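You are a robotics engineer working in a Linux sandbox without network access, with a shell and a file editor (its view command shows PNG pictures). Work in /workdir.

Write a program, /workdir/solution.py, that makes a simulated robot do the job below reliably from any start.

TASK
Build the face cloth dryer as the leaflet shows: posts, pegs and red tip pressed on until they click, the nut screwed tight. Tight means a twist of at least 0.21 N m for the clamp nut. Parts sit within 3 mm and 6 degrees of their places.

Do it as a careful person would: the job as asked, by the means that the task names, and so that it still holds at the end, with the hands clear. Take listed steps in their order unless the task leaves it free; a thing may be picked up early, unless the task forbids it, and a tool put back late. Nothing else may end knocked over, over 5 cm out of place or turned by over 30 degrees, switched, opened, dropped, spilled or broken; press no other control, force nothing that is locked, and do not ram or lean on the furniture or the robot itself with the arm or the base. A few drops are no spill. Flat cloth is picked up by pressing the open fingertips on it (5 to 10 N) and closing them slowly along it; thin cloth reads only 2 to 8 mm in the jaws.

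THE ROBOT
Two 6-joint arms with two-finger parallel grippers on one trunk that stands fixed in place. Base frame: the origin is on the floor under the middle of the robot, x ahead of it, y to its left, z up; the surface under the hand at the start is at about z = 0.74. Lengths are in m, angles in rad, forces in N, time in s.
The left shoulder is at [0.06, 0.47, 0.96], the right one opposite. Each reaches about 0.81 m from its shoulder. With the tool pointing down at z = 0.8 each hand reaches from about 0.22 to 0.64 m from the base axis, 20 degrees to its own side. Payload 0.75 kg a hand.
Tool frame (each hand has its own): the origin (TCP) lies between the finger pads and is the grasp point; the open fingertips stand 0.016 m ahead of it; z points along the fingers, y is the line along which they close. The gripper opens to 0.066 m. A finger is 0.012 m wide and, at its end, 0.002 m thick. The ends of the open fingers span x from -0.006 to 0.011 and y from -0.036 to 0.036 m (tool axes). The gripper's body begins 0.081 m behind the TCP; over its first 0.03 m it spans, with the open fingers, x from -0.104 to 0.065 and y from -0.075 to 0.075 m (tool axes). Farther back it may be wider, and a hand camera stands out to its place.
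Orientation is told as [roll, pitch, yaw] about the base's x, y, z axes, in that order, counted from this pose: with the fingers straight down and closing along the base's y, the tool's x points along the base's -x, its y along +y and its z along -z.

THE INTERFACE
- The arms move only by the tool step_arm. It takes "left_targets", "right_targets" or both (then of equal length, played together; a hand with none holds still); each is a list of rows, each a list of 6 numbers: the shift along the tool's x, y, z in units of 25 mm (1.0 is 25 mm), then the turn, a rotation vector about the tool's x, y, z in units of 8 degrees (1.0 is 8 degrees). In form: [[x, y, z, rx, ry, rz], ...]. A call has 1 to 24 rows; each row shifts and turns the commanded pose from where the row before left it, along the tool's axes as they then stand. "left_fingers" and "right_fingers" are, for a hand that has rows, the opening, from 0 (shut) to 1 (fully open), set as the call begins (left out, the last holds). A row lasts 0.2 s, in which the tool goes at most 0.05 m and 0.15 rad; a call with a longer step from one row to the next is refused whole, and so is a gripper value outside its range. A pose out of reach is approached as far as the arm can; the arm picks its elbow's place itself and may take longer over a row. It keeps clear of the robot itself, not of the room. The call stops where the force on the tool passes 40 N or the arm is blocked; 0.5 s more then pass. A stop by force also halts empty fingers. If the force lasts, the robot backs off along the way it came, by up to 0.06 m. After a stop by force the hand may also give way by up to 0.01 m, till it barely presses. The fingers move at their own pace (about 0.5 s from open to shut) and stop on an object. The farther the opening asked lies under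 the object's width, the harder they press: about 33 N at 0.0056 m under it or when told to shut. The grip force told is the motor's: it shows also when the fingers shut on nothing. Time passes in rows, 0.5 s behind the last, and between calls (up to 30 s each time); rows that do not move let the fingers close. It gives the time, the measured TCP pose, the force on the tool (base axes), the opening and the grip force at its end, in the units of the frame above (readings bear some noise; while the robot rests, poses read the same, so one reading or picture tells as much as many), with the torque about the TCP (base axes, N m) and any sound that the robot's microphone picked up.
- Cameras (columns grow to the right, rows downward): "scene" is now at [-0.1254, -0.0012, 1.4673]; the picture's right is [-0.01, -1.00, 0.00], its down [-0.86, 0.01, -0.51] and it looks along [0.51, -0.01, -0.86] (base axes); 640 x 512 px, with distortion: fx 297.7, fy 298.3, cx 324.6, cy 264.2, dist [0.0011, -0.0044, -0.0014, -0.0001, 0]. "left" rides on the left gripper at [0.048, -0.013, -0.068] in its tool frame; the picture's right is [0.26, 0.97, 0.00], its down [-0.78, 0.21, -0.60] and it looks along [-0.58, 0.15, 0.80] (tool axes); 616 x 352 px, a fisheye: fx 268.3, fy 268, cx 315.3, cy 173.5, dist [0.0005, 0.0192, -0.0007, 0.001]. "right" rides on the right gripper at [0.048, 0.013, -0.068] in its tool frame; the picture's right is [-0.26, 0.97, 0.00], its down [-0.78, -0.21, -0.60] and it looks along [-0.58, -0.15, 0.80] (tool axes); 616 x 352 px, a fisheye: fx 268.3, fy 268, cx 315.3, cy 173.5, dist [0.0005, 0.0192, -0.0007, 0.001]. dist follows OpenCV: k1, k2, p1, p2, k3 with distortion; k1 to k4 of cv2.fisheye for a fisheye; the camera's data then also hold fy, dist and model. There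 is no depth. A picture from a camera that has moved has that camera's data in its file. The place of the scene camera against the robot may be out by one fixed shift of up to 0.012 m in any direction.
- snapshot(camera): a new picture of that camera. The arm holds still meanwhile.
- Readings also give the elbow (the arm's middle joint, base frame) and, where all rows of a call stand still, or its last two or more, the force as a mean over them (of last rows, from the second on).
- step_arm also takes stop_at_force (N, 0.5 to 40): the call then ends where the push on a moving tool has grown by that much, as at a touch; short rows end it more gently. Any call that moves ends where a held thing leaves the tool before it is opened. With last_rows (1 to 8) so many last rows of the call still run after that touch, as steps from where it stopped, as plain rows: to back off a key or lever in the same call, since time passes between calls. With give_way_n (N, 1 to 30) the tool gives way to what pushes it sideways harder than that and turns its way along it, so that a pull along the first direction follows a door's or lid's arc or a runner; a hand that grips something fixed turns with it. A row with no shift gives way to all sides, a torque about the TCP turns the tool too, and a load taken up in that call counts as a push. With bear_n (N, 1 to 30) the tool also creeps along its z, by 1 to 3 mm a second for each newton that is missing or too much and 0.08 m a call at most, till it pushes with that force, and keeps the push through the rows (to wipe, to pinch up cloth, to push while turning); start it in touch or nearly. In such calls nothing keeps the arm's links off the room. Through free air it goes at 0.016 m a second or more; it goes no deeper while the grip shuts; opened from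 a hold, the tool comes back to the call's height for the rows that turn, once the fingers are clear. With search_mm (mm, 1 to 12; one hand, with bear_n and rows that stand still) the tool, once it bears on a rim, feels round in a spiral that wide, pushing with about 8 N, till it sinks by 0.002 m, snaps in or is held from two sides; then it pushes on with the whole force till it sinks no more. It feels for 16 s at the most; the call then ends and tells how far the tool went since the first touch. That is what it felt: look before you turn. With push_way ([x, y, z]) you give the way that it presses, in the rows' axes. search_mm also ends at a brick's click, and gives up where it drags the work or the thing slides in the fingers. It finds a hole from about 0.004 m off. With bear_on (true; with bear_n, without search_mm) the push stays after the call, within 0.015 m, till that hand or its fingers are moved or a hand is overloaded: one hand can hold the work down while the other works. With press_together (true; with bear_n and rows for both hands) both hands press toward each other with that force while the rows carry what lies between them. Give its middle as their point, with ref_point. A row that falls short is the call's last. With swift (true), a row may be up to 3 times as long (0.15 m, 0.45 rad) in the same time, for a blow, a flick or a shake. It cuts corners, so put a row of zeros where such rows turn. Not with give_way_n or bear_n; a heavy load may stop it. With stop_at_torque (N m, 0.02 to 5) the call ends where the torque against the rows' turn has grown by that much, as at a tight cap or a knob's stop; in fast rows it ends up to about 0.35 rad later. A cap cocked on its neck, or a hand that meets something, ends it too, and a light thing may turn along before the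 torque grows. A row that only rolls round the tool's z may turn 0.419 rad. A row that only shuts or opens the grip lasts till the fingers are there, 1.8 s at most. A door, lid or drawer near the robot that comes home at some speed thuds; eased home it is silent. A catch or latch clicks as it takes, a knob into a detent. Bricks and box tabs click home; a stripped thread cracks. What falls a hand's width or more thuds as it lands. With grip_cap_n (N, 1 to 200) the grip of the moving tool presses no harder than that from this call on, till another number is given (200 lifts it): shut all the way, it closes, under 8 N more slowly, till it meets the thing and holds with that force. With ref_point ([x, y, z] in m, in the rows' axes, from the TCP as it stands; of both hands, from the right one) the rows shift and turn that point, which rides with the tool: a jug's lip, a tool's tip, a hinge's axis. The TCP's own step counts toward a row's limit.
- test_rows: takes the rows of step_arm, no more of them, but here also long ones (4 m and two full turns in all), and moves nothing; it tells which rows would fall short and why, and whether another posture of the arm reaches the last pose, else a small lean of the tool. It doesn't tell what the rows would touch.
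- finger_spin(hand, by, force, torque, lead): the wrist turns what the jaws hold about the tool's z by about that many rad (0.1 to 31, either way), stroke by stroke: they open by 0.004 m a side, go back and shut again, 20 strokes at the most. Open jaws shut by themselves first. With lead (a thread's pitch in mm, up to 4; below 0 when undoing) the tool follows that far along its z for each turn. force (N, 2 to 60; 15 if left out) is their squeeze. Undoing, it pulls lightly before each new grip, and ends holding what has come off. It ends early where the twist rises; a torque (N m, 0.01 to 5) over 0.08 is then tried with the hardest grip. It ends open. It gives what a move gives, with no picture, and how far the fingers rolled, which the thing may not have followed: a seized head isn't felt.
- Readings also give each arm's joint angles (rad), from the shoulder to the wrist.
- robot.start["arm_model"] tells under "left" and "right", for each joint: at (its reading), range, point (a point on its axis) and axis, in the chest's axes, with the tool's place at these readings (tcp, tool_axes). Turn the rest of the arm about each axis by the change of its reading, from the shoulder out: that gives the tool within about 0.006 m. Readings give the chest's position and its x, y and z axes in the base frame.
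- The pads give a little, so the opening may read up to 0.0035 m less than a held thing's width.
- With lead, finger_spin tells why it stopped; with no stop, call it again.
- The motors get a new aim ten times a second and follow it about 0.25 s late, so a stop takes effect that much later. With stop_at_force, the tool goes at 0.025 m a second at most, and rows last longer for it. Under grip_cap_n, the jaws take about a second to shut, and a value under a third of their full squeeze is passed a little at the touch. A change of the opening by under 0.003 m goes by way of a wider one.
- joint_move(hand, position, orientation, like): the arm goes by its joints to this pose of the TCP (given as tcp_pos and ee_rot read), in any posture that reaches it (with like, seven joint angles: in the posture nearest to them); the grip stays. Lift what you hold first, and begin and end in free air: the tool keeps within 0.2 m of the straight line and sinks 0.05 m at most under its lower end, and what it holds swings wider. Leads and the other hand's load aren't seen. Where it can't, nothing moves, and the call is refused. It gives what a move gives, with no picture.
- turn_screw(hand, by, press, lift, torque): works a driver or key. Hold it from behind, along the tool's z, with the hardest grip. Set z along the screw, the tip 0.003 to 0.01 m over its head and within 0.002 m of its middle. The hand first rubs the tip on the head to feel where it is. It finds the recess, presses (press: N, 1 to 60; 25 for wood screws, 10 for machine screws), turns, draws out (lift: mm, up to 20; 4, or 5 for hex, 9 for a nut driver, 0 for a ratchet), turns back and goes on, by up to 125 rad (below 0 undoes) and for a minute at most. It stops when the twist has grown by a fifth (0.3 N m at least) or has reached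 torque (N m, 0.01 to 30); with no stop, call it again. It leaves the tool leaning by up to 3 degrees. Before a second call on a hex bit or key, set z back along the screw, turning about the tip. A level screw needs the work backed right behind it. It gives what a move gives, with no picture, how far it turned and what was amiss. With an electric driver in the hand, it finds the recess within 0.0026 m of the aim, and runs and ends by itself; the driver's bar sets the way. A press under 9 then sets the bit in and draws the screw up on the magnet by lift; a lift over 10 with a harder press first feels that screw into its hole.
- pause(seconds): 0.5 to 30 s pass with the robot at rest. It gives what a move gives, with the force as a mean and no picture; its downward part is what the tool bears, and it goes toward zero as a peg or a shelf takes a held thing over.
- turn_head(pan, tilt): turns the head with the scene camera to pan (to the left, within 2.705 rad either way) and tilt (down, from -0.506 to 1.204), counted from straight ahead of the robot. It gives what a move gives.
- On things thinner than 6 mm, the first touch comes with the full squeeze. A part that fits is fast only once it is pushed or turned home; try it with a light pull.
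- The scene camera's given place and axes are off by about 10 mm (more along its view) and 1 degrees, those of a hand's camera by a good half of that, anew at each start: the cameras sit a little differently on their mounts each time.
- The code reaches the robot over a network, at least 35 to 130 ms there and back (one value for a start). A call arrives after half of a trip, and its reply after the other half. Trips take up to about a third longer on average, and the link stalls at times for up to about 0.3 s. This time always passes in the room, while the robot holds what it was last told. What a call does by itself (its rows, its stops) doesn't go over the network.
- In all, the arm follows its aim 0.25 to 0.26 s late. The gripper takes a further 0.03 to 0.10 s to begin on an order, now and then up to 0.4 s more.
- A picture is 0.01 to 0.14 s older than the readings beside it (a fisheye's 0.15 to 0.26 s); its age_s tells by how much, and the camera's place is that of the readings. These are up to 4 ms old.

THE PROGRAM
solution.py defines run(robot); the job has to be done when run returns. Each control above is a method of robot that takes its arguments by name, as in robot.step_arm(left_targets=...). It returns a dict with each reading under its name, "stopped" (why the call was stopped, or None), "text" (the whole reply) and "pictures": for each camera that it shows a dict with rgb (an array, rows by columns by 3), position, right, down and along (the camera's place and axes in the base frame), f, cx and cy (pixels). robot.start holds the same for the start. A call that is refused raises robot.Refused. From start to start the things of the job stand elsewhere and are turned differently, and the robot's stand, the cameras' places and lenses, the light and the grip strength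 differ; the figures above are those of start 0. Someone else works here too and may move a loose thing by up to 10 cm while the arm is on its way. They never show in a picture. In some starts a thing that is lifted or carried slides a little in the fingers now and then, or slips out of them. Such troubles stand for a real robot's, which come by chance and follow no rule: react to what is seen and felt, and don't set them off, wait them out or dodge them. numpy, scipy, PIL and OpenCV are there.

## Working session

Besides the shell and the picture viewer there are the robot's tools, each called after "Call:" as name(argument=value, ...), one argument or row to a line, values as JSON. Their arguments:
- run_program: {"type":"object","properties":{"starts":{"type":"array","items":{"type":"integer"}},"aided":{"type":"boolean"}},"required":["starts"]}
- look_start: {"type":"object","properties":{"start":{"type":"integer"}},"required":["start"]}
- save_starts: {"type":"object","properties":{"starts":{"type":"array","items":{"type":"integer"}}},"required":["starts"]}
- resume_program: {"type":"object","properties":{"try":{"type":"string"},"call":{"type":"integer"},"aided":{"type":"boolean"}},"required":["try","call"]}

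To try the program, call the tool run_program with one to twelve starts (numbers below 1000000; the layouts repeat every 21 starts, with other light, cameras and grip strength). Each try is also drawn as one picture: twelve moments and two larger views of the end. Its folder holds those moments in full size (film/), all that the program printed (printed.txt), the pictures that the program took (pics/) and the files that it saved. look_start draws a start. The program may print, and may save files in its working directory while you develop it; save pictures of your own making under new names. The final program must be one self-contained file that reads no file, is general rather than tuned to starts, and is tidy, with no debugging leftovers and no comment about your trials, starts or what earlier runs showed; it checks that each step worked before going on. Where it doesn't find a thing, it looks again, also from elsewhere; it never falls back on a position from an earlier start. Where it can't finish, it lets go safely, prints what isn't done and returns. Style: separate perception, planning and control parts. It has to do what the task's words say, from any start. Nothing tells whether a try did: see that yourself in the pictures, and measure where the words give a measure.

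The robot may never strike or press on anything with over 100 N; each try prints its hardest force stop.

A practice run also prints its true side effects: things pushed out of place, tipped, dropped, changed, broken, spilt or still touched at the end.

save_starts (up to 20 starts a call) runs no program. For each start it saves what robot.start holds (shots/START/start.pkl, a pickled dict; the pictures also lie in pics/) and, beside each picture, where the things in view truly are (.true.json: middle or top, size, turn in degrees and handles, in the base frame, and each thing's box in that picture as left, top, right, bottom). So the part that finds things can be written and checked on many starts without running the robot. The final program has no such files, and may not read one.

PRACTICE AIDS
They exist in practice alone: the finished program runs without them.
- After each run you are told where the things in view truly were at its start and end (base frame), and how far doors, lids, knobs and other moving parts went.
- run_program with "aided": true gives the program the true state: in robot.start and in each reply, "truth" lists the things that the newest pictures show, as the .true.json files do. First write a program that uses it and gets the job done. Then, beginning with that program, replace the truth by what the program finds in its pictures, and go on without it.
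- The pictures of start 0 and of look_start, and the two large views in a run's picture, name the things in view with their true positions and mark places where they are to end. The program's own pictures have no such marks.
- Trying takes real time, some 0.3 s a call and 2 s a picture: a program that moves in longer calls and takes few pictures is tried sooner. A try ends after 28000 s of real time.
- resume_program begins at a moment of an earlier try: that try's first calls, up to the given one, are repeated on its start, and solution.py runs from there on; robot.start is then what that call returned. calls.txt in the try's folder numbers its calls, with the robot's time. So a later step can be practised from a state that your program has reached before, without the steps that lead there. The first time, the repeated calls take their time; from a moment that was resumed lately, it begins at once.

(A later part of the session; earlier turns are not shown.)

```bash
cd /workdir/dev; grep -n -B8 -A4 'HIT\|!! there' /workdir/v/mock_8.txt | cut -c1-200 | head -120
```

```text
1-[0s 0c] site [ 0.396 -0.135  0.74 ] from [ 0.406 -0.1    0.74 ] [0.692, 0.475]
2-[0s 0c]  tidy dish [0.619 0.24  0.757] later 1.7
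3-[0s 5c] DRAG arm [ 0.642 -0.084  0.745] [-0.064  0.064  0.   ]
4-[0s 5c]  tidy arm [ 0.537 -0.101  0.745] later inf
5-[4s 6c]   look arm 0.90 [0. 0. 0. 0. 0. 0.]
6-[8s 6c]   grip arm right miss [0. 0. 0.] width 9.9/9.9
7:[16s 6c] ## HIT right ['rack'] -2.0
8:[18s 6c] ## HIT right ['rack'] -2.0
9-[20s 8c]  tidy cover [0.475 0.443 0.748] later inf
10-[20s 10c]   ferry inf + 0.01
11-[20s 10c]   ferry inf + 0.01
12-[20s 10c]   ferry inf + 0.01
--
30-[101s 22c]   look nut 0.90 [0. 0. 0. 0. 0. 0.]
31-[106s 22c]   grip nut right miss [-0.  0. -0.] width 31.0/31.0
32-[116s 23c]  tidy red tip [0.533 0.046 0.747] later 2.3
33-[120s 25c]   look red tip 0.90 [0. 0. 0. 0. 0. 0.]
34-[124s 25c]   grip red tip left miss [0. 0. 0.] width 17.0/17.0
35-[137s 26c]  tidy peg [ 0.587 -0.218  0.751] later inf
36-[143s 27c]   look peg 0.90 [0. 0. 0. 0. 0. 0.]
37-[147s 27c]   grip peg right miss [ 0.  0. -0.] width 15.0/15.0
38:[157s 28c] ## HIT right ['table'] -2.5
39-[159s 29c]  tidy peg [ 0.637 -0.188  0.747] later inf
40-[163s 30c]   look peg 0.90 [0. 0. 0. 0. 0. 0.]
41-[168s 30c]   grip peg right miss [0. 0. 0.] width 12.9/12.9
42-[186s 31c]   look foot 0.90 [0. 0. 0. 0. 0. 0.]
```

```bash
cd /workdir/src; cat k_task.py
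```

```text
# ======================================================================
# The job
# ======================================================================

def note(*words):
    print(*words)


def in_lane(part, lane):
    return part.kind.cloud.room(part.pose[None], lane, 9 * MM)[0] < 8 * MM


class Builder:
    PATIENCE = 12

    def __init__(self, robot):
        self.rng = np.random.default_rng(0)
        self.world = World(make_hands(robot.start))
        self.link = Link(robot, self.world.hands)
        self.planner = Planner(self.world, self.rng)
        self.mover = Mover(self.link, self.world, self.rng)
        self.scout = Scout(self.link, self.world, self.planner, self.mover, self.rng)
        self.servos, self.glances = self.mover.servos, []

    # ---- taking, handing over and putting down

    def close_on(self, hand, part, grip, width, gap, approach=None, span=None):
        """Bring the open fingers from where they hover to a grip, or askew of it to straddle a wider span, and shut them."""
        approach, span = (grip, width) if approach is None else (approach, span)
        servo, in_the_air, self.glances = self.servos[hand], hand.other.load is part, []
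        try:
            for back, step, tolerance in ((12, 12, [1.2, 1.2, 3]), (0, 5, [1.8, 1.8, 1.3])):
                station = approach @ shift(z=-back * MM)
                if servo.line(part.pose @ station, step * MM, span + 2 * gap if back else None):
                    raise Trouble(f"the fingers are blocked on their way to the {part.name}")
                if in_the_air and not back:
                    self.home_in(hand, part, station)
                else:
                    servo.settle(part.pose @ station, np.array(tolerance) * MM, 2)
            miss = (inv(part.pose @ approach) @ hand.tool)[:3, 3]
            servo.fingers(0)
            note("  grip", part.name, hand.name, "miss", np.round(miss / MM, 1), "width %.1f/%.1f" % (hand.opening / MM, width / MM))
            if not width - 5 * MM < hand.opening < span + 3.5 * MM:
                raise Trouble(f"the fingers missed the {part.name}")
        except Trouble:
            part.failures += 1
            servo.fingers(max(span, hand.opening) + 2 * gap)
            servo.line(hand.tool @ shift(z=-self.planner.HOVER))
            raise
        hand.load, hand.grip, hand.width, part.dangles = part, grip @ shift(*miss * [1, 0, 1]), width, False

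    def home_in(self, hand, part, grip):
        """Correct until the fingertips are well round a part, which creeps with the other hand that holds it."""
        for _ in range(8):
            goal = part.pose @ grip @ shift(z=0.5 * MM)
            miss = apply(inv(goal) @ hand.tool, FINGERTIP) - FINGERTIP
            note("  home", np.round(miss / MM, 1))
            if (np.abs(miss) < np.array([2.2, 2.2, 1.6]) * MM).all():
                return
            self.servos[hand].settle(goal, np.full(3, 1.2 * MM), 1)
        raise Trouble(f"the fingers do not come round the {part.name}")

    def let_go(self, hand, gap=Kind.GAP):
        servo, hand.load = self.servos[hand], None
        servo.fingers(hand.width + 2 * gap)
        servo.line(hand.tool @ shift(z=-self.planner.BACK - 5 * MM))

    def as_expected(self, hand, part):
        """Measure a part that lies on the table from where a hand hovers; False if it lies otherwise than was thought."""
        expected, picture = part.pose, self.link.picture(hand)
        earlier = [glance for seen, glance in self.glances if seen is part][-2:]
        self.scout.measure([picture] + earlier, {part: spread([3, 3, 1], [3, 3, 4])}, reconsider=True)
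        share = support([picture], part, self.world.things(part))[0]
        self.glances.append((part, picture))
        note("  look", part.name, "%.2f" % share, fmt(offset(part.pose, expected)))
        if share < self.scout.PLAIN - 0.08 * part.doubts:
            part.pose, part.doubts, self.glances = expected, part.doubts + 1, []
            if part.colour:
                part.lose()
            raise Trouble(f"the {part.name} is not where it was seen")
        return not part.shape.differs(part.pose, expected)

    def take(self, part, choices, i):
        """Close on a part that lies on the table; False if that has to be planned anew."""
        hand = choices.hand
        approach, span, _, index = (column[i] for column in part.kind.approaches)
        part.pose = choices.poses[i]
        hover = part.pose @ approach @ shift(z=-self.planner.HOVER)
        q, narrow = hand.nearest(hover, choices.postures[i]), span + 2 * choices.gaps[i]
        roomy = gripper_room(hover[None], WIDE_OPEN, self.world.obstacles())[0] > 7 * MM
        self.mover.make_room(hand, [q, choices.postures[i]])
        self.mover.travel(hand, q, WIDE_OPEN if roomy else narrow)
        if not self.as_expected(hand, part):
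            return False
        self.close_on(hand, part, part.kind.grips[index], part.kind.widths[index], choices.gaps[i], approach, span)
        part.setbacks = 0
        return True

    def pick(self, part, choices, i):
        if not self.take(part, choices, i):
            return None
        hand = choices.hand
        self.servos[hand].line(raised(hand.tool, self.planner.LIFT + 3 * MM))
        return hand

    def put_down(self, hand, poses):
        """Put the held part down in one of these poses or, failing that, on a free place."""
        part, servo = hand.load, self.servos[hand]
        near = (spot for lying in self.planner.ways_to_lie(hand)
                for spot in islice(self.planner.handy_spots(part, hand, self.world.foot.middle, lying=lying), 12))
        while True:
            choice = self.planner.placings(hand, part, poses, joining=False, held=True) if len(poses) else None
            if choice and np.isfinite(choice.costs[0]):
                break
            poses = next(near, None)
            if poses is None:
                raise Trouble(f"there is no place for the {part.name}")
        q = hand.nearest(raised(choice.poses[0], self.planner.LIFT) @ hand.grip, choice.postures[0])
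        self.mover.make_room(hand, [q, choice.postures[0]])
        self.mover.travel(hand, q)
        servo.line(raised(choice.poses[0], 7 * MM) @ hand.grip)
        servo.line(raised(choice.poses[0], -2 * MM) @ hand.grip, step=3 * MM)
        rested = shift(*(part.middle - apply(choice.poses[0], part.shape.middle)) * [1, 1, 0]) @ choice.poses[0]
        self.let_go(hand, 12 * MM if part.dangles else choice.gaps[0])
        part.pose = rested
        if part.dangles or max(R[2] @ rested[2, :3] for R in part.shape.rests) < 0.999:
            part.lose()
        elif self.scout.measure([self.link.picture(hand)], {part: spread([4, 4, 1], [3, 3, 6])})[0] < self.scout.SURE:
            part.pose = rested

    def hand_over(self, giver, costs, copies):
        """Pass the held part to the other hand, in the cheapest of its grips that both arms can meet for."""
        part, taker = giver.load, giver.other
        kind = part.kind
        for i in varied(kind.grips, costs + 0.3 * part.failures * self.rng.random(len(costs)), 8):
            grip = kind.shape.copies[copies[i]] @ kind.grips[i]
            meeting = self.planner.meeting(giver, grip)
            if meeting:
                break
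        else:
            raise Trouble(f"the hands cannot meet to pass the {part.name}")
        self.mover.make_room(giver, [meeting[0]])
        self.mover.travel(giver, meeting[0])
        hover = taker.nearest(part.pose @ grip @ shift(z=-self.planner.HOVER), meeting[1])
        self.mover.travel(taker, hover, 50 * MM, may_send_away=False)
        pictures = [self.link.picture(giver), self.link.picture(taker)]
        before = part.pose
        share, = self.scout.measure(pictures, {part: held_doubt(giver) + spread(2.5, 0.5)}, anchor=1, reconsider=True)
        note("  meet", part.name, "%.2f" % share, np.round(offset(part.pose, before) / ([MM] * 3 + [DEG] * 3), 1))
        if share < self.scout.FAINT:
            part.pose, part.failures = before, part.failures + 1
            raise Trouble(f"the {part.name} is not seen in the {giver.name} hand")
        giver.grip = inv(part.pose) @ giver.tool
        if part.shape.differs(part.pose, before) and np.linalg.norm(offset(part.pose, before)[3:]) > 0.4:
            return giver
        part.pose = part.pose @ kind.shape.copies[copies[i]]
        giver.grip = inv(part.pose) @ giver.tool
        self.close_on(taker, part, kind.grips[i], kind.widths[i], kind.GAP)
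        self.let_go(giver)
        return taker

    def fetch(self, parts, places):
        """Get one of these like parts into a hand, in a grip that is fit for joining it at one of the places."""
        planner, kind = self.planner, parts[0].kind
        goals = [parent.pose @ seat for parent, seat in places]
        levels = planner.prospects(parts[0], goals)
        hand, handovers = next((hand for hand in self.world.hands if hand.load), None), 0
        for _ in range(10):
            if not hand:
                known = [part for part in parts if part.pose is not None and not part.parent]
                if not known:
                    raise Trouble(f"no {parts[0].name} is to be found")
                cost, part, choices, i = planner.best_pick(known, levels[-1])
                note(" pick", parts[0].name, "%.2f" % cost, choices and choices.hand.name,
                     [[round(float(level[h].min()), 2) for h in self.world.hands] for level in levels])
                if kind.stands and cost > planner.REGRASP + 0.5:
                    if self.ferry(known[0], levels[0], cost):
                        continue
                if not np.isfinite(cost) or part.failures % 3 == 2:
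                    if self.drag(part if np.isfinite(cost) else known[0]):
                        continue
                if not np.isfinite(cost):
                    raise Trouble(f"there is no way to take the {parts[0].name}")
                hand, handovers = self.pick(part, choices, i), 0
                continue
            direct = planner.placings(hand, hand.load, goals, joining=True, held=True).costs[0]
            if kind.stands:
                if np.isfinite(direct):
                    return hand
                self.put_down(hand, [])
                hand = None
                continue
            costs, copies = planner.partners(kind, hand.grip, hand.width)
            costs = costs + planner.HANDOVER + kind.weakness + levels[max(2 - handovers % 4, 0)][hand.other]
            note("  direct %.2f handover %.2f" % (direct, costs.min()))
            if np.isfinite(direct) and direct <= costs.min() + 0.2:
                return hand
            hand, handovers = self.hand_over(hand, costs, copies), handovers + 1
        raise Trouble(f"the {parts[0].name} could not be brought into a good grip")

    def move(self, part, poses, choices, i):
        hand = self.pick(part, choices, i)
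        if hand:
            self.put_down(hand, poses)

    def ferry(self, part, onward, direct_cost=np.inf, keep_off=()):
        """Move a part to where it is easier to take, if that is worth it."""
        for cost, poses in self.planner.ferry_spots(part, onward, keep_off):
            first, choices, i = self.planner.best_move(part, poses)
            note("  ferry %.2f + %.2f" % (first, cost))
            if 0.5 * first + self.planner.REGRASP + cost < direct_cost:
                self.move(part, poses, choices, i)
                return True
        return False

    def drag(self, part, limit=np.inf):
        """Draw a part that is hard to take to a better place, with the shut fingertips; False if there is no way."""
        plan = self.planner.dragging(part, limit)
        if not plan:
            return False
        hand, q, tool, way, behind = plan
        servo, expected, hover = self.servos[hand], part.middle, hand.nearest(raised(tool, self.planner.LIFT), q)
        self.mover.make_room(hand, [hover, q])
        self.mover.travel(hand, hover, 30 * MM)
        if not self.as_expected(hand, part):
            return True
        tool, self.glances = shift(*part.middle - expected) @ tool, []
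        note("  drag", part.name, part.middle, way, q, behind)
        servo.line(raised(tool, 8 * MM), opening=0.0)
        servo.settle(raised(tool, 8 * MM), np.array([1.5, 1.5, 3]) * MM, 2)
        servo.line(tool, 3 * MM)
        if not behind:
            servo.press(tool[:3, 3], -np.outer([2, 4, 4], EZ), -np.outer([1, 1, 1], EZ))
            tool = hand.tool if hand.tool[2, 3] > tool[2, 3] - 5 * MM else tool
        for share in np.linspace(0, 1, int(np.linalg.norm(way) / 0.025) + 2)[1:]:
            note("  dragged", fmt(offset(hand.tool, tool)))
            if behind:
                servo.settle(shift(*(hand.tool - tool)[:2, 3]) @ tool, np.array([5, 5, 1.5]) * MM, 2)
            elif hand.tool[2, 3] < tool[2, 3] - 4.5 * MM:
                break
            servo.line(shift(*way * share) @ tool, 5 * MM, force=np.zeros(3) if behind else 1.5 * unit(way) - 4 * EZ)
        servo.line(raised(hand.tool, self.planner.LIFT))
        part.pose, part.failures = shift(*way / 2) @ part.pose, 0
        part.lose()
        self.scout.search_missing(part.name)
        return True

    # ---- making room for the dryer

    def tidy(self, part, dryer, lane):
        """Move a part if it lies in the foot's lane, or if it would be hard to take once the dryer stands."""
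        world, planner, kind = self.world, self.planner, part.kind
        anyhow = onward = {hand: np.zeros(len(kind.grips)) for hand in world.hands}
        with world.imagining(dryer, part.name):
            if kind.stands:
                onward = planner.prospects(part, [dryer[part.name][0].pose])[0]

        def later(poses=None):
            with world.imagining(dryer, part.name):
                return planner.best_pick([part], onward, poses)[0] - min(*(costs.min() for costs in onward.values()), 9)

        for _ in range(5):
            if part.pose is None:
                return
            now, then, blocking = planner.best_pick([part], anyhow)[0], later(), in_lane(part, lane)
            if now > 3.2 and min(hand.reach(part.middle) for hand in world.hands) > 0.66 and self.drag(part, now - 0.5):
                continue
            if not blocking and (then < 1 or then < now + 0.7):
                return
            note(" tidy", part.name, part.middle, "lane" if blocking else "later %.1f" % then)
            receiver = min(world.hands, key=lambda hand: onward[hand].min() + 10 * hand.reach(part.middle))
            spots = list(islice(planner.handy_spots(part, receiver, dryer["foot"][0].middle, lane), 8))
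            good = [poses for poses in spots if not kind.stands or later(poses) < (2 if blocking else min(2, then - 0.6))]
            best = (np.inf,)
            for poses in good or spots * bool(blocking):
                best = min(best, (*planner.best_move(part, poses), poses), key=lambda option: option[0])
                if best[0] < 1:
< truncated lines 280-451 >
...fast(self):
        return self.link.clicks > self.clicks

    @property
    def inside(self):
        astray = self.astray()
        return np.linalg.norm(astray[:2]) < 5 * MM and astray[2] < self.kind.entry - 3 * MM and np.linalg.norm(astray[3:5]) < 10 * DEG

    @property
    def done(self):
        return self.fast if self.kind.clicks else self.astray()[2] < self.kind.slack

    # ---- looking

    def watch(self, eye):
        """Bring the other hand to where it sees the joint across the sight from this eye; tell whether it got there."""
        points = apply(self.home, grid([-0.006, -0.006, 0.004], [0.006, 0.006, self.kind.entry + 0.016], 0.012).reshape(-1, 3))
        there = self.builder.scout.watch(self.hand.other, points, eye, self.hand, self.postures)
        self.watched |= there
        return there

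    def pictures(self, wider=False):
        """A picture from each hand and, if asked, one more from elsewhere."""
        pictures = [self.link.picture(eye) for eye in (self.hand, self.hand.other)[:1 + self.watched]]
        if wider and self.watch(pictures[-1].pose[:3, 3]):
            pictures.append(self.link.picture(self.hand.other))
        if self.parent.name == "arm":
            self.builder.scout.measure_crown(pictures)
        return pictures

    def leeway(self, guide):
        """How far the counterpart may lie from where it is thought to; an arm can only swing about its tenon."""
        if guide.name != "arm":
            return spread([2.5, 2.5, 2], [0.8, 0.8, 3])
        to_middle = about_origin(guide.pose[:3, 3] - guide.middle)
        return to_middle @ spread(1.3, [0.7, 0.7, 2.5]) @ to_middle.T

    def look(self, pictures, doubts, guesses=None):
        """Measure the part and its counterpart against each other; tell whether both are confirmed.

        Of the fits with each of the doubts from each of the guesses, a later one has to be plainly better to be preferred.
        """
        hand, part, scout = self.hand, self.part, self.builder.scout
        post, hub = (self.world.parts[name][0] for name in ("threaded post", "hub"))
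        guide = together([post, hub] if hub.parent and self.parent in (post, hub) else [self.parent])
        before, was, fits = part.pose, guide.pose, []
        if self.inside and not guesses:
            part.pose = shift(*self.home[:3, :2] @ -self.astray()[:2]) @ before
            fits.append((scout.measure_joined(pictures, part, guide), part.pose, guide.pose))
        for doubt, guess in product(doubts, guesses or [before]):
            part.pose, guide.pose = guess, was
            both = {part: doubt, guide: self.leeway(guide)}
            shares = scout.measure(pictures[::-1], both, anchor=-1) if guesses else scout.measure(pictures, both)
            fits.append((shares, part.pose, guide.pose))
        note("  fits", *[np.round(fit[0], 2) for fit in fits]) if len(fits) > 1 else None
        shares, part.pose, guide.pose = fits[np.argmax([sum(fit[0]) - 0.04 * i for i, fit in enumerate(fits)])]
        seen = min(shares[:1 + self.watched]) > Scout.SURE
        note("  moved", fmt(offset(part.pose, before)))
        if seen:
            self.world.correct(guide.members[0], guide.pose)
        else:
            part.pose = before
        if hand.load:
            hand.grip = inv(part.pose) @ hand.tool
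        note("  joint", np.round(shares, 2), fmt(offset(guide.pose, was)), "astray", fmt(self.astray()))
        return seen

    def find(self, pictures):
        """Look for the held part, with ever wider doubts."""
        hand, doubt = self.hand, square_up(self.hand)
        pads = hand.tool @ shift(*FINGERTIP - EZ * 4 * MM)
        turned = [pads @ frame(ry(angle * DEG)) @ inv(pads) @ self.part.pose for angle in (20, -20, 40, -40)]
        return (self.look(pictures, [doubt / 16, doubt]) or self.look(pictures, [4 * doubt, 9 * held_doubt(hand)])
                or self.look(pictures, [2 * doubt], turned))

    def confirm(self, pictures=None):
        """Measure the held part against its counterpart, and make sure that it can still be joined."""
        hand, part = self.hand, self.part
        pictures = pictures or self.pictures()
        found = self.find(pictures)
        if not found:
            pictures = self.pictures(wider=True)
            found = self.find(pictures)
        if part.shape.limbed and self.astray()[2] > self.kind.entry and Judge(pictures, part, self.world.things()).heed_limbs(part):
            hand.grip = inv(part.pose) @ hand.tool
        elif not found:
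            self.world.foot.doubts += 1
            raise Trouble(f"the {part.name} and the {self.parent.name} are not seen as expected")
        if np.linalg.norm(self.astray()[3:]) > 25 * DEG:
            raise Trouble(f"the {part.name} has turned in the fingers")
        tool = self.tool_at(0)
        roomy = gripper_room(tool[None], hand.width, self.world.obstacles(part))[0] > -0.7 * MM
        if not (self.inside or roomy and np.isfinite(hand.strain(hand.nearest(tool, hand.joints)))):
            raise Trouble(f"the {part.name} cannot be joined as it lies in the fingers")

    def check(self):
        """Look for the part in its joint, once the fingers are off it."""
        part, pictures = self.part, self.pictures()
        guesses = [part.pose] * (part.pose is not None) + [self.home @ shift(z=self.kind.entry * share) for share in (0.1, 0.6, 1)]
        for guess in guesses:
            part.pose = guess
            if self.look(pictures, [spread([2, 2, 4], [2, 2, 4])]) and np.linalg.norm(self.astray()[:2]) < 4 * MM:
                break
        else:
            part.pose = self.home
            if not self.fast:
                part.lose()
                raise Trouble(f"the {part.name} is not on its seat")
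        note("  RESULT", part.name, "clicks", self.link.clicks - self.clicks, fmt(self.astray()))

    # ---- moving

    def sweep(self):
        """The postures that the arm takes at work, with the first at the joint's mouth and the last well over it."""
        return [self.hand.nearest(T, self.choice.postures[0]) for T in
                (self.tool_at(self.kind.entry), self.tool_at(0), self.tool_at(0) @ shift(z=-Planner.BACK),
                 self.tool_at(self.kind.lift))]

    def approach(self):
        hand, mover = self.hand, self.builder.mover
        mover.make_room(hand, self.postures)
        mover.travel(hand, self.postures[-1])
        self.watch((hand.rig.tool(self.postures[0]) @ hand.rig.mount)[:3, 3])
        self.confirm()

    def hover(self, height, tolerance):
        """Come to a height over the seat, centred to within the tolerance."""
        self.servo.settle(self.tool_at(height), np.array([tolerance, tolerance, 2 * MM]), 4, inv(self.hand.grip)[:3, 3])

    def push(self, height, force):
        """Bear toward a height over the seat while the push leans round in a circle, so that the bevels guide the part."""
        around, axes = np.vstack([np.c_[regular(10, 1.0), np.zeros(10)], np.zeros((2, 3))]), self.home[:3, :3].T
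        forces = min(0.3 * force, 2.5) * around - force * EZ
        self.servo.press(self.part.pose[:3, 3], forces @ axes, (around - EZ) @ axes, self.tool_at(height))
        note("  push %2d" % force, fmt(self.astray()))

    def enter(self):
        """Set the part on the mouth of the joint and push; tell whether it went in."""
        entry = self.kind.entry
        self.hover(entry + 3.5 * MM, 0.8 * MM)
        note("  hover  ", fmt(self.astray()), np.round(self.aside / MM, 1))
        self.clicks = self.link.clicks
        self.servo.touch(self.tool_at(entry - 2 * MM), np.array([0.5, 0.5, 1.5]) * MM, inv(self.hand.grip)[:3, 3])
        note("  touch  ", fmt(self.astray()))
        for force in (4, 8):
            self.push(entry - 2 * MM, force)
            if self.fast or self.astray()[2] < entry - 4 * MM:
                return True
        return False

    def insert(self):
        """Try where the joint is seen, then where it is seen from more sides, then round about."""
        kind = self.kind
        if kind.clear > kind.entry:
            self.servo.line(self.tool_at(kind.clear + 8 * MM))
            self.confirm()
            self.hover(kind.clear + 4 * MM, 1.2 * MM)
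        for i, self.aside in enumerate(self.PECKS):
            self.servo.line(self.tool_at(kind.entry + 7 * MM))
            self.confirm(self.pictures(wider=i or self.part.setbacks))
            if self.enter():
                return
        raise Trouble(f"the {self.part.name} does not go in")

    def drive(self, forces):
        """Push the part down to its seat, harder only where it sticks, and on till it clicks if it is one that does."""
        level = 0
        for _ in range(10):
            height = self.astray()[2]
            self.push(max(height - 6 * MM, 0), forces[level])
            if self.fast if self.kind.clicks else level and self.astray()[2] < 2 * MM:
                break
            level += self.astray()[2] > height - 1.5 * MM or self.astray()[2] < 3 * MM
            if level == len(forces) or self.astray()[2] < -3 * MM:
                break
        self.servo.relax()

    def fasten(self):
        """Drive the part home; harder only once it is seen to be in its joint, for it may slide or turn in the fingers."""
        for forces in ((4,) if self.kind.clicks else (4, 8), (8, 13), (13, 19, 26)):
            if not self.fast:
                self.drive(forces)
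            if self.fast:
                return
            self.confirm()
            if not self.inside:
                self.confirm(self.pictures(wider=True))
            if not self.inside:
                raise Trouble(f"the {self.part.name} has missed its joint")
            if self.done:
                return

    def retake(self):
        self.builder.close_on(self.hand, self.part, shift(z=MM) @ self.hand.grip, self.hand.width, self.choice.gaps[0])

    def run(self):
        builder, hand, part, gap = self.builder, self.hand, self.part, self.choice.gaps[0]
        self.approach()
        for attempt in range(4):
            try:
                self.retake() if attempt else self.insert()
                self.fasten()
            except Trouble as trouble:
                if hand.load and not self.fast and (self.kind.clicks or not self.inside):
                    self.servo.line(raised(hand.tool, self.kind.lift - self.astray()[2]), 5 * MM)
                    raise
                print(trouble)
            builder.let_go(hand, gap)
            self.check()
            if self.done:
                break
        else:
            part.fault = f"the {part.name} is not surely home"
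        part.parent, part.seat = self.parent, self.seat
        if part.name == "hub":
            self.parent.pose = part.pose @ inv(self.seat)


class Screwing(Joining):
    """Sets the nut on its thread, runs it down with a light grip and turns it tight with a firm one."""

    TIGHT = 0.31  # as read, which includes the wrist's own friction
    LIGHT_GRIP, FULL_GRIP = 16, 200
    fast = done = False

    def turning_posture(self, q, height, tip=EZ * FINGERTIP):
        """The posture near q with a point of the tool on the nut at a height: upright, or leaning as little as the reach demands."""
        hand, point = self.hand, apply(self.home, EZ * (height + 4.5 * MM))
        turn, outward = hand.rig.tool(q)[:3, :3], unit((point - hand.shoulder) * [1, 1, 0])
        tools = [frame(turn_onto(turn[:, 2], unit(lean * outward - self.home[:3, 2])) @ turn, point) for lean in np.arange(0, 0.5, 0.012)]
        postures = hand.nearest(np.array(tools) @ shift(*-tip), q)
        return postures[np.argmax(postures[:, 2] > 0.44)]

    def sweep(self):
        postures = super().sweep()
        turning = [self.turning_posture(postures[0], height) for height in (0, 25 * MM)]
        return postures[:1] + [q + [0, 0, 0, 0, 0, roll] for q in turning for roll in np.arange(8) * np.pi / 4] + postures[1:]

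    def roll_range(self):
        """How far the wrist can roll back and on from where it is."""
        rolls, q = np.arange(0, 3.0, 0.05), self.turning_posture(self.hand.joints, self.astray()[2] + 2 * MM)
        free = np.isfinite(self.hand.strain(np.c_[np.tile(q[:5] + [0, 0, 0, 0, 0.01], (len(rolls), 1)), rolls]))
        return np.array([-1, 1]) * rolls[free].max(initial=1.0) - q[5]

    def retake(self):
        """Each stroke begins with a grip of its own."""

    def regrip(self, firmly=False):
        """Let go, roll back, look, and take the nut again: lightly on the wrist's axis, or firmly in the middle of the pads."""
        hand, part, servo = self.hand, self.part, self.servo
        servo.relax()
        hand.load = None
        servo.fingers(hand.width + 16 * MM)
        servo.roll(self.roll_range()[0])
        if not any(self.look(self.pictures(wider), [spread([1, 1, 3], [1.5, 1.5, 1])]) for wider in (False, True)):
            raise Trouble("the nut is not seen on its thread")
        tip = FINGERTIP * [0.8 if firmly else 0.1, 0, 1]
        goal = hand.rig.tool(self.turning_posture(hand.joints, self.astray()[2], tip))
        if (np.abs(offset(goal, hand.tool)) > np.repeat([12 * MM, 6 * DEG], 3)).any():
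            servo.line(goal)
        servo.settle(goal, np.array([0.8, 0.8, 1.3]) * MM, 4, tip)
        servo.fingers(0, grip_cap_n=self.FULL_GRIP if firmly else self.LIGHT_GRIP)
        note("  regrip", fmt(offset(goal, hand.tool)), "%.1f lean %.1f" % (hand.opening / MM, np.arccos(-goal[2, 2]) / DEG))
        hand.load, hand.grip = part, inv(part.pose) @ hand.tool

    def stroke(self):
        """Turn the nut as far as the wrist can, in slow stages lest the fingers slide off it; tell whether it stalled."""
        servo, down = self.servo, -self.home[None, :3, 2].repeat(2, 0)
        servo.press(self.part.pose[:3, 3], 3 * down, down)
        self.fast = True
        for angle in [self.roll_range()[1] / 3] * 3:
            stopped = servo.roll(angle, 0.13, stop_at_torque=0.13)
            note("  STROKE", bool(stopped), "%.2f %.3f %.1f" % (self.hand.joints[5], servo.torque, self.hand.opening / MM), fmt(self.astray()))
            if stopped or servo.torque > 0.18:
                return True
        return False

    def fasten(self):
        hand, servo = self.hand, self.servo
        if hand.load:
            self.drive((4, 8))
        try:
            for _ in range(18):
                self.regrip()
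                if self.stroke() and self.astray()[2] < 5.5 * MM:
                    self.regrip(firmly=True)
                    self.done = servo.twist(self.TIGHT)
                if self.done:
                    break
            servo.relax()
        finally:
            hand.load = None
            servo.fingers(hand.width + 2 * Kind.GAP, grip_cap_n=self.FULL_GRIP)
        for arm in self.world.parts["arm"]:
            arm.pose = arm.parent.pose @ arm.seat if arm.parent else arm.pose


def run(robot):
    Builder(robot).build()
```

```bash
cd /workdir; cp -r src src_034; cat solution.py; df -h /workdir | tail -1
```

```text
import sys; sys.path.insert(0,'/workdir/dev')
from harness import *
def run(robot):
    Builder.PATIENCE=9
    stages(robot, limit=3200)
/dev/vda        252G   16G   66G  20% /
```

Call:
run_program(
  starts=[71,73,75,76,77,78,80,81,67,70],
)

```text
start 71: the program ran to its end; ended at 2433 s after 1526 calls; force stops 0; side effects: none; picture: runs/034_start71/film.png
truly, at the start (base frame, m): dryer foot middle [0.407, -0.102, 0.758], turned 170.0 degrees; drip dish middle [0.621, 0.238, 0.757], turned -128.0 degrees; arm hub middle [0.368, 0.071, 0.763], turned 77.0 degrees; dryer arm middle [0.312, -0.334, 0.742], turned 58.0 degrees; dryer arm middle [0.435, -0.306, 0.766], turned -90.0 degrees; dryer arm middle [0.508, -0.521, 0.751], turned 60.0 degrees; dryer arm middle [0.538, -0.103, 0.745], turned -87.0 degrees; dryer arm middle [0.616, -0.137, 0.751], turned 85.0 degrees; dryer arm middle [0.643, -0.086, 0.745], turned 1.0 degrees; hub cover middle [0.477, 0.441, 0.748], turned 178.0 degrees; short post middle [0.484, 0.329, 0.814], turned -90.0 degrees; post coupler middle [0.42, 0.162, 0.767],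 turned -34.0 degrees; threaded post middle [0.484, 0.269, 0.829], turned -90.0 degrees; hanging peg middle [0.562, -0.374, 0.755], turned 127.0 degrees; hanging peg middle [0.639, -0.512, 0.752], turned 8.0 degrees; hanging peg middle [0.477, -0.484, 0.755], turned -130.0 degrees
truly, at the end (base frame, m): dryer foot middle [0.394, -0.137, 0.758], turned 172.0 degrees; drip dish middle [0.394, -0.137, 0.761], turned -109.0 degrees; arm hub middle [0.394, -0.137, 1.002], turned 54.0 degrees; dryer arm middle [0.364, -0.068, 1.007], turned 113.0 degrees; dryer arm middle [0.424, -0.206, 1.007], turned -66.0 degrees; dryer arm middle [0.468, -0.147, 1.007], turned -8.0 degrees; dryer arm middle [0.349, -0.198, 1.007], turned -126.0 degrees; dryer arm middle [0.439, -0.077, 1.007], turned 53.0 degrees; dryer arm middle [0.319, -0.128, 1.007], turned 173.0 degrees; hub cover middle [0.393, -0.137, 1.022], turned -132.0 degrees; short post middle [0.394, -0.137, 0.821], turned -7.0 degrees; post coupler middle [0.394, -0.137, 0.89], turned -126.0 degrees; threaded post middle [0.394, -0.137, 0.973], turned -6.0 degrees; hanging peg middle [0.445, -0.256, 1.011], turned -67.0 degrees; hanging peg middle [0.522, -0.154, 1.011], turned -6.0 degrees; hanging peg middle [0.265, -0.121, 1.011], turned 173.0 degrees
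open: []

start 73: the program ran to its end; ended at 3475 s after 1916 calls; force stops 0; side effects: none; picture: runs/034_start73/film.png
truly, at the start (base frame, m): dryer foot middle [0.608, -0.055, 0.758], turned -91.0 degrees; drip dish middle [0.663, 0.353, 0.757], turned -11.0 degrees; arm hub middle [0.574, 0.125, 0.766], turned -139.0 degrees; dryer arm middle [0.403, -0.405, 0.753], turned 25.0 degrees; dryer arm middle [0.435, -0.175, 0.745], turned 74.0 degrees; dryer arm middle [0.492, -0.509, 0.753], turned -171.0 degrees; dryer arm middle [0.725, -0.224, 0.745], turned -60.0 degrees; dryer arm middle [0.649, -0.342, 0.753], turned -145.0 degrees; dryer arm middle [0.565, -0.197, 0.745], turned 3.0 degrees; hub cover middle [0.446, -0.005, 0.748], turned -116.0 degrees; short post middle [0.493, 0.349, 0.814], turned -89.0 degrees; post coupler middle [0.397, 0.204, 0.767], turned 112.0 degrees; threaded post middle [0.494, 0.289, 0.829], turned -89.0 degrees; hanging peg middle [0.463, -0.332, 0.755], turned 39.0 degrees; hanging peg middle [0.703, -0.411, 0.755], turned -163.0 degrees; hanging peg middle [0.358, -0.336, 0.745], turned 9.0 degrees
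truly, at the end (base frame, m): dryer foot middle [0.449, -0.175, 0.758], turned -91.0 degrees; drip dish middle [0.509, 0.468, 0.749], turned 0.0 degrees; arm hub middle [0.519, 0.054, 0.758], turned -120.0 degrees; dryer arm middle [0.403, -0.405, 0.753], turned 25.0 degrees; dryer arm middle [0.616, -0.496, 0.753], turned 0.0 degrees; dryer arm middle [0.492, -0.509, 0.753], turned -170.0 degrees; dryer arm middle [0.485, -0.436, 0.753], turned -179.0 degrees; dryer arm middle [0.649, -0.342, 0.753], turned -145.0 degrees; dryer arm middle [0.426, -0.569, 0.745], turned 150.0 degrees; hub cover middle [0.446, -0.005, 0.748], turned -116.0 degrees; short post middle [0.493, 0.349, 0.814], turned -89.0 degrees; post coupler middle [0.397, 0.204, 0.767], turned 112.0 degrees; threaded post middle [0.493, 0.289, 0.829], turned -89.0 degrees; hanging peg middle [0.463, -0.332, 0.755], turned 39.0 degrees; hanging peg middle [0.703, -0.41, 0.755], turned -163.0 degrees; hanging peg middle [0.358, -0.336, 0.745], turned 9.0 degrees
open: [('dish', 1), ('short post', 1)]

start 75: the program ran to its end; ended at 2482 s after 1511 calls; force stops 1, the hardest at 40 N; side effects: none; picture: runs/034_start75/film.png
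truly, at the start (base frame, m): dryer foot middle [0.585, -0.04, 0.758], turned -19.0 degrees; drip dish middle [0.69, 0.293, 0.757], turned -175.0 degrees; arm hub middle [0.71, 0.144, 0.766], turned -161.0 degrees; dryer arm middle [0.424, -0.15, 0.745], turned -82.0 degrees; dryer arm middle [0.542, -0.18, 0.745], turned -6.0 degrees; dryer arm middle [0.376, -0.474, 0.748], turned -27.0 degrees; dryer arm middle [0.431, -0.394, 0.753], turned -167.0 degrees; dryer arm middle [0.537, -0.283, 0.766], turned 88.0 degrees; dryer arm middle [0.631, -0.311, 0.753], turned -20.0 degrees; hub cover middle [0.519, 0.148, 0.756], turned 36.0 degrees; short post middle [0.526, 0.323, 0.814], turned -88.0 degrees; post coupler middle [0.407, 0.104, 0.764], turned -102.0 degrees; threaded post middle [0.528, 0.263, 0.829], turned -88.0 degrees; hanging peg middle [0.475, -0.213, 0.747], turned 108.0 degrees; hanging peg middle [0.507, -0.488, 0.755], turned -27.0 degrees; hanging peg middle [0.756, -0.537, 0.747], turned 170.0 degrees
truly, at the end (base frame, m): dryer foot middle [0.441, -0.145, 0.758], turned -22.0 degrees; drip dish middle [0.44, -0.145, 0.761], turned 111.0 degrees; arm hub middle [0.44, -0.144, 1.002], turned 157.0 degrees; dryer arm middle [0.432, -0.069, 1.007], turned 97.0 degrees; dryer arm middle [0.372, -0.114, 1.007], turned 157.0 degrees; dryer arm middle [0.449, -0.219, 1.007], turned -84.0 degrees; dryer arm middle [0.501, -0.1, 1.007], turned 37.0 degrees; dryer arm middle [0.38, -0.188, 1.007], turned -144.0 degrees; dryer arm middle [0.509, -0.176, 1.007], turned -25.0 degrees; hub cover middle [0.44, -0.145, 1.022], turned 51.0 degrees; short post middle [0.441, -0.145, 0.821], turned -21.0 degrees; post coupler middle [0.441, -0.145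, 0.89], turned 158.0 degrees; threaded post middle [0.441, -0.145, 0.973], turned -82.0 degrees; hanging peg middle [0.321, -0.093, 1.012], turned 156.0 degrees; hanging peg middle [0.425, -0.015, 1.01], turned 97.0 degrees; hanging peg middle [0.545, -0.067, 1.011], turned 37.0 degrees
open: []

start 76: the program ran to its end; ended at 3477 s after 1735 calls; force stops 0; side effects: none; picture: runs/034_start76/film.png
truly, at the start (base frame, m): dryer foot middle [0.495, -0.02, 0.758], turned -90.0 degrees; drip dish middle [0.621, 0.391, 0.757], turned -88.0 degrees; arm hub middle [0.663, 0.04, 0.758], turned -173.0 degrees; dryer arm middle [0.354, -0.382, 0.753], turned -49.0 degrees; dryer arm middle [0.325, -0.267, 0.755], turned 47.0 degrees; dryer arm middle [0.362, -0.103, 0.745], turned -95.0 degrees; dryer arm middle [0.622, -0.083, 0.745], turned -94.0 degrees; dryer arm middle [0.572, -0.431, 0.755], turned -94.0 degrees; dryer arm middle [0.362, 0.046, 0.745], turned -86.0 degrees; hub cover middle [0.49, 0.178, 0.755], turned 144.0 degrees; short post middle [0.439, 0.416, 0.814], turned -81.0 degrees; post coupler middle [0.456, 0.308, 0.767], turned 142.0 degrees; threaded post middle [0.449, 0.357, 0.829], turned -81.0 degrees; hanging peg middle [0.436, -0.227, 0.755], turned -60.0 degrees; hanging peg middle [0.453, -0.157, 0.747], turned -85.0 degrees; hanging peg middle [0.459, -0.468, 0.75], turned 154.0 degrees
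truly, at the end (base frame, m): dryer foot middle [0.494, -0.019, 0.758], turned -90.0 degrees; drip dish middle [0.494, -0.019, 0.761], turned -128.0 degrees; arm hub middle [0.494, -0.019, 1.002], turned 152.0 degrees; dryer arm middle [0.559, 0.02, 1.005], turned 32.0 degrees; dryer arm middle [0.43, -0.059, 1.005], turned -148.0 degrees; dryer arm middle [0.492, 0.056, 1.005], turned 92.0 degrees; dryer arm middle [0.496, -0.095, 1.005], turned -88.0 degrees; dryer arm middle [0.428, 0.017, 1.005], turned 152.0 degrees; dryer arm middle [0.561, -0.056, 1.005], turned -28.0 degrees; hub cover middle [0.494, -0.019, 1.023], turned -146.0 degrees; short post middle [0.494, -0.019, 0.821], turned -29.0 degrees; post coupler middle [0.494, -0.019, 0.89], turned -31.0 degrees; threaded post middle [0.494, -0.019, 0.973], turned -28.0 degrees; hanging peg middle [0.435, -0.227, 0.755], turned -60.0 degrees; hanging peg middle [0.453, -0.157, 0.747], turned -85.0 degrees; hanging peg middle [0.459, -0.469, 0.75], turned 154.0 degrees
open: [('nut', 1), ('red tip', 1)]

start 77: the program ran to its end; ended at 2072 s after 1268 calls; force stops 0; side effects: none; picture: runs/034_start77/film.png
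truly, at the start (base frame, m): dryer foot middle [0.521, -0.039, 0.758], turned 164.0 degrees; drip dish middle [0.608, 0.347, 0.757], turned 133.0 degrees; arm hub middle [0.61, 0.147, 0.766], turned 135.0 degrees; dryer arm middle [0.288, -0.247, 0.748], turned -86.0 degrees; dryer arm middle [0.554, -0.166, 0.745], turned -171.0 degrees; dryer arm middle [0.589, -0.491, 0.745], turned 25.0 degrees; dryer arm middle [0.563, -0.212, 0.766], turned -13.0 degrees; dryer arm middle [0.369, -0.451, 0.753], turned -53.0 degrees; dryer arm middle [0.505, -0.465, 0.751], turned -131.0 degrees; hub cover middle [0.391, 0.14, 0.755], turned -67.0 degrees; short post middle [0.45, 0.381, 0.814], turned -92.0 degrees; post coupler middle [0.339, 0.003, 0.759], turned 53.0 degrees; threaded post middle [0.448, 0.321, 0.829], turned -92.0 degrees; hanging peg middle [0.353, -0.379, 0.78], turned 124.0 degrees; hanging peg middle [0.44, -0.245, 0.755], turned -112.0 degrees; hanging peg middle [0.349, -0.118, 0.747], turned 121.0 degrees
truly, at the end (base frame, m): dryer foot middle [0.332, 0.065, 0.758], turned 167.0 degrees; drip dish middle [0.331, 0.065, 0.761], turned 90.0 degrees; arm hub middle [0.332, 0.065, 1.002], turned 103.0 degrees; dryer arm middle [0.348, -0.009, 1.007], turned -78.0 degrees; dryer arm middle [0.276, 0.014, 1.007], turned -137.0 degrees; dryer arm middle [0.404, 0.043, 1.007], turned -16.0 degrees; dryer arm middle [0.26, 0.087, 1.007], turned 163.0 degrees; dryer arm middle [0.316, 0.138, 1.007], turned 103.0 degrees; dryer arm middle [0.387, 0.116, 1.007], turned 43.0 degrees; hub cover middle [0.332, 0.065, 1.022], turned -119.0 degrees; short post middle [0.332, 0.065, 0.821], turned -74.0 degrees; post coupler middle [0.332, 0.065, 0.89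], turned -76.0 degrees; threaded post middle [0.332, 0.065, 0.973], turned -15.0 degrees; hanging peg middle [0.236, -0.023, 1.011], turned -138.0 degrees; hanging peg middle [0.303, 0.191, 1.011], turned 104.0 degrees; hanging peg middle [0.426, 0.153, 1.011], turned 43.0 degrees
open: []

start 78: the program ran to its end; ended at 2181 s after 1340 calls; force stops 0; side effects: none; picture: runs/034_start78/film.png
truly, at the start (base frame, m): dryer foot middle [0.585, -0.027, 0.758], turned -80.0 degrees; drip dish middle [0.619, 0.375, 0.757], turned 84.0 degrees; arm hub middle [0.643, 0.232, 0.766], turned -86.0 degrees; dryer arm middle [0.47, -0.379, 0.753], turned 177.0 degrees; dryer arm middle [0.504, -0.47, 0.753], turned -4.0 degrees; dryer arm middle [0.678, -0.243, 0.745], turned 104.0 degrees; dryer arm middle [0.379, -0.256, 0.766], turned 92.0 degrees; dryer arm middle [0.441, -0.266, 0.766], turned 45.0 degrees; dryer arm middle [0.691, -0.379, 0.745], turned -81.0 degrees; hub cover middle [0.351, 0.213, 0.756], turned -69.0 degrees; short post middle [0.468, 0.335, 0.814], turned -90.0 degrees; post coupler middle [0.433, 0.043, 0.759], turned 167.0 degrees; threaded post middle [0.468, 0.275, 0.829], turned -90.0 degrees; hanging peg middle [0.425, -0.118, 0.747], turned 150.0 degrees; hanging peg middle [0.412, -0.174, 0.747], turned 141.0 degrees; hanging peg middle [0.452, -0.334, 0.78], turned 164.0 degrees
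truly, at the end (base frame, m): dryer foot middle [0.404, -0.142, 0.758], turned -81.0 degrees; drip dish middle [0.403, -0.142, 0.761], turned -20.0 degrees; arm hub middle [0.404, -0.142, 1.002], turned -83.0 degrees; dryer arm middle [0.473, -0.171, 1.007], turned -23.0 degrees; dryer arm middle [0.414, -0.216, 1.007], turned -82.0 degrees; dryer arm middle [0.462, -0.095, 1.007], turned 39.0 degrees; dryer arm middle [0.344, -0.187, 1.007], turned -143.0 degrees; dryer arm middle [0.334, -0.113, 1.007], turned 157.0 degrees; dryer arm middle [0.394, -0.067, 1.007], turned 97.0 degrees; hub cover middle [0.404, -0.143, 1.022], turned 79.0 degrees; short post middle [0.404, -0.142, 0.821], turned -141.0 degrees; post coupler middle [0.404, -0.142, 0.89], turned -141.0 degrees; threaded post middle [0.404, -0.142, 0.973], turned -22.0 degrees; hanging peg middle [0.421, -0.271, 1.012], turned -83.0 degrees; hanging peg middle [0.387, -0.013, 1.011], turned 99.0 degrees; hanging peg middle [0.523, -0.192, 1.011], turned -22.0 degrees
open: []

start 80: the program ran to its end; ended at 1700 s after 1115 calls; force stops 0; side effects: none; picture: runs/034_start80/film.png
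truly, at the start (base frame, m): dryer foot middle [0.473, -0.018, 0.758], turned 85.0 degrees; drip dish middle [0.538, 0.387, 0.757], turned 80.0 degrees; arm hub middle [0.703, 0.134, 0.758], turned -70.0 degrees; dryer arm middle [0.293, -0.22, 0.745], turned 90.0 degrees; dryer arm middle [0.442, -0.156, 0.745], turned 178.0 degrees; dryer arm middle [0.519, -0.348, 0.753], turned 171.0 degrees; dryer arm middle [0.528, -0.233, 0.753], turned 5.0 degrees; dryer arm middle [0.354, -0.286, 0.753], turned 102.0 degrees; dryer arm middle [0.566, -0.424, 0.753], turned 166.0 degrees; hub cover middle [0.314, -0.038, 0.748], turned 8.0 degrees; short post middle [0.418, 0.385, 0.814], turned -90.0 degrees; post coupler middle [0.344, 0.108, 0.759], turned 92.0 degrees; threaded post middle [0.418, 0.325, 0.829], turned -90.0 degrees; hanging peg middle [0.635, -0.259, 0.751], turned 129.0 degrees; hanging peg middle [0.572, -0.346, 0.755], turned 74.0 degrees; hanging peg middle [0.416, -0.476, 0.75], turned 174.0 degrees
truly, at the end (base frame, m): dryer foot middle [0.339, 0.061, 0.758], turned 89.0 degrees; drip dish middle [0.339, 0.061, 0.761], turned 30.0 degrees; arm hub middle [0.339, 0.062, 1.002], turned -33.0 degrees; dryer arm middle [0.401, 0.02, 1.007], turned -33.0 degrees; dryer arm middle [0.405, 0.096, 1.007], turned 27.0 degrees; dryer arm middle [0.343, 0.136, 1.007], turned 87.0 degrees; dryer arm middle [0.272, 0.028, 1.007], turned -153.0 degrees; dryer arm middle [0.335, -0.014, 1.007], turned -93.0 degrees; dryer arm middle [0.275, 0.102, 1.007], turned 147.0 degrees; hub cover middle [0.338, 0.062, 1.022], turned -121.0 degrees; short post middle [0.339, 0.061, 0.821], turned -89.0 degrees; post coupler middle [0.339, 0.061, 0.89], turned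 29.0 degrees; threaded post middle [0.339, 0.061, 0.973], turned -32.0 degrees; hanging peg middle [0.223, 0.003, 1.011], turned -153.0 degrees; hanging peg middle [0.332, -0.068, 1.01], turned -93.0 degrees; hanging peg middle [0.229, 0.132, 1.01], turned 147.0 degrees
open: []

start 81: the program ran to its end; ended at 1957 s after 1265 calls; force stops 3, the hardest at 44 N; side effects: none; picture: runs/034_start81/film.png
truly, at the start (base frame, m): dryer foot middle [0.362, -0.101, 0.758], turned 121.0 degrees; drip dish middle [0.587, 0.272, 0.757], turned 50.0 degrees; arm hub middle [0.42, 0.101, 0.766], turned -59.0 degrees; dryer arm middle [0.51, -0.483, 0.753], turned -64.0 degrees; dryer arm middle [0.528, -0.248, 0.75], turned 74.0 degrees; dryer arm middle [0.427, -0.384, 0.753], turned -125.0 degrees; dryer arm middle [0.437, -0.565, 0.745], turned 9.0 degrees; dryer arm middle [0.541, -0.352, 0.766], turned -90.0 degrees; dryer arm middle [0.475, -0.287, 0.753], turned -109.0 degrees; hub cover middle [0.609, -0.096, 0.748], turned 134.0 degrees; short post middle [0.418, 0.285, 0.814], turned -90.0 degrees; post coupler middle [0.263, 0.07, 0.759], turned 163.0 degrees; threaded post middle [0.418, 0.225, 0.829], turned -90.0 degrees; hanging peg middle [0.474, -0.425, 0.755], turned 95.0 degrees; hanging peg middle [0.451, -0.499, 0.78], turned -63.0 degrees; hanging peg middle [0.432, -0.222, 0.747], turned -115.0 degrees
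truly, at the end (base frame, m): dryer foot middle [0.362, -0.103, 0.758], turned 120.0 degrees; drip dish middle [0.363, -0.102, 0.761], turned 42.0 degrees; arm hub middle [0.362, -0.103, 1.002], turned -62.0 degrees; dryer arm middle [0.437, -0.106, 1.007], turned -3.0 degrees; dryer arm middle [0.404, -0.04, 1.007], turned 56.0 degrees; dryer arm middle [0.397, -0.169, 1.007], turned -62.0 degrees; dryer arm middle [0.327, -0.036, 1.007], turned 118.0 degrees; dryer arm middle [0.322, -0.166, 1.007], turned -123.0 degrees; dryer arm middle [0.287, -0.099, 1.007], turned 177.0 degrees; hub cover middle [0.362, -0.102, 1.022], turned 112.0 degrees; short post middle [0.362, -0.103, 0.821], turned 59.0 degrees; post coupler middle [0.362, -0.103, 0.89], turned -62.0 degrees; threaded post middle [0.362, -0.103, 0.973], turned 178.0 degrees; hanging peg middle [0.292, -0.212, 1.011], turned -122.0 degrees; hanging peg middle [0.422, -0.218, 1.012], turned -63.0 degrees; hanging peg middle [0.434, 0.006, 1.011], turned 57.0 degrees
open: []

start 67: the program ran to its end; ended at 2024 s after 1205 calls; force stops 0; side effects: none; picture: runs/034_start67/film.png
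truly, at the start (base frame, m): dryer foot middle [0.51, -0.103, 0.758], turned -88.0 degrees; drip dish middle [0.596, 0.273, 0.757], turned -176.0 degrees; arm hub middle [0.604, 0.056, 0.766], turned 157.0 degrees; dryer arm middle [0.345, -0.135, 0.745], turned 107.0 degrees; dryer arm middle [0.304, -0.319, 0.753], turned -37.0 degrees; dryer arm middle [0.522, -0.521, 0.753], turned -79.0 degrees; dryer arm middle [0.288, -0.45, 0.745], turned -80.0 degrees; dryer arm middle [0.343, -0.371, 0.753], turned 3.0 degrees; dryer arm middle [0.44, -0.253, 0.745], turned -154.0 degrees; hub cover middle [0.331, 0.0, 0.748], turned 123.0 degrees; short post middle [0.418, 0.285, 0.814], turned -90.0 degrees; post coupler middle [0.322, 0.375, 0.759], turned 121.0 degrees; threaded post middle [0.418, 0.225, 0.829], turned -90.0 degrees; hanging peg middle [0.27, -0.167, 0.747], turned -39.0 degrees; hanging peg middle [0.357, -0.528, 0.755], turned 76.0 degrees; hanging peg middle [0.545, -0.448, 0.755], turned 82.0 degrees
truly, at the end (base frame, m): dryer foot middle [0.349, -0.095, 0.758], turned -90.0 degrees; drip dish middle [0.349, -0.094, 0.761], turned 143.0 degrees; arm hub middle [0.349, -0.094, 1.002], turned 146.0 degrees; dryer arm middle [0.343, -0.169, 1.007], turned -94.0 degrees; dryer arm middle [0.281, -0.127, 1.007], turned -155.0 degrees; dryer arm middle [0.411, -0.137, 1.007], turned -35.0 degrees; dryer arm middle [0.416, -0.062, 1.007], turned 26.0 degrees; dryer arm middle [0.354, -0.02, 1.007], turned 87.0 degrees; dryer arm middle [0.286, -0.053, 1.007], turned 146.0 degrees; hub cover middle [0.348, -0.094, 1.022], turned 115.0 degrees; short post middle [0.349, -0.095, 0.821], turned -30.0 degrees; post coupler middle [0.349, -0.095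, 0.89], turned -91.0 degrees; threaded post middle [0.349, -0.095, 0.973], turned 147.0 degrees; hanging peg middle [0.357, 0.035, 1.011], turned 87.0 degrees; hanging peg middle [0.232, -0.151, 1.011], turned -153.0 degrees; hanging peg middle [0.339, -0.224, 1.011], turned -94.0 degrees
open: []

start 70: the program ran to its end; ended at 2116 s after 1282 calls; force stops 0; side effects: none; picture: runs/034_start70/film.png
truly, at the start (base frame, m): dryer foot middle [0.554, -0.036, 0.758], turned -176.0 degrees; drip dish middle [0.625, 0.318, 0.757], turned -115.0 degrees; arm hub middle [0.668, 0.14, 0.766], turned 142.0 degrees; dryer arm middle [0.588, -0.177, 0.745], turned 11.0 degrees; dryer arm middle [0.369, -0.171, 0.745], turned 7.0 degrees; dryer arm middle [0.536, -0.495, 0.753], turned -40.0 degrees; dryer arm middle [0.414, -0.306, 0.753], turned 176.0 degrees; dryer arm middle [0.525, -0.3, 0.753], turned -8.0 degrees; dryer arm middle [0.478, -0.467, 0.753], turned -76.0 degrees; hub cover middle [0.527, 0.114, 0.756], turned 91.0 degrees; short post middle [0.482, 0.332, 0.814], turned -89.0 degrees; post coupler middle [0.424, 0.131, 0.767], turned 93.0 degrees; threaded post middle [0.484, 0.272, 0.829], turned -89.0 degrees; hanging peg middle [0.381, -0.522, 0.75], turned 148.0 degrees; hanging peg middle [0.321, -0.496, 0.749], turned -80.0 degrees; hanging peg middle [0.62, -0.234, 0.755], turned -36.0 degrees
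truly, at the end (base frame, m): dryer foot middle [0.405, -0.145, 0.758], turned -179.0 degrees; drip dish middle [0.405, -0.145, 0.761], turned -82.0 degrees; arm hub middle [0.405, -0.145, 1.002], turned 118.0 degrees; dryer arm middle [0.37, -0.078, 1.007], turned 118.0 degrees; dryer arm middle [0.33, -0.141, 1.007], turned 177.0 degrees; dryer arm middle [0.48, -0.151, 1.007], turned -6.0 degrees; dryer arm middle [0.365, -0.208, 1.007], turned -123.0 degrees; dryer arm middle [0.44, -0.211, 1.007], turned -62.0 degrees; dryer arm middle [0.446, -0.081, 1.007], turned 58.0 degrees; hub cover middle [0.405, -0.145, 1.022], turned 101.0 degrees; short post middle [0.405, -0.145, 0.821], turned -60.0 degrees; post coupler middle [0.405, -0.145, 0.89], turned 60.0 degrees; threaded post middle [0.405, -0.145, 0.973], turned 180.0 degrees; hanging peg middle [0.344, -0.03, 1.01], turned 119.0 degrees; hanging peg middle [0.475, -0.035, 1.011], turned 58.0 degrees; hanging peg middle [0.535, -0.156, 1.011], turned -3.0 degrees
open: []
```

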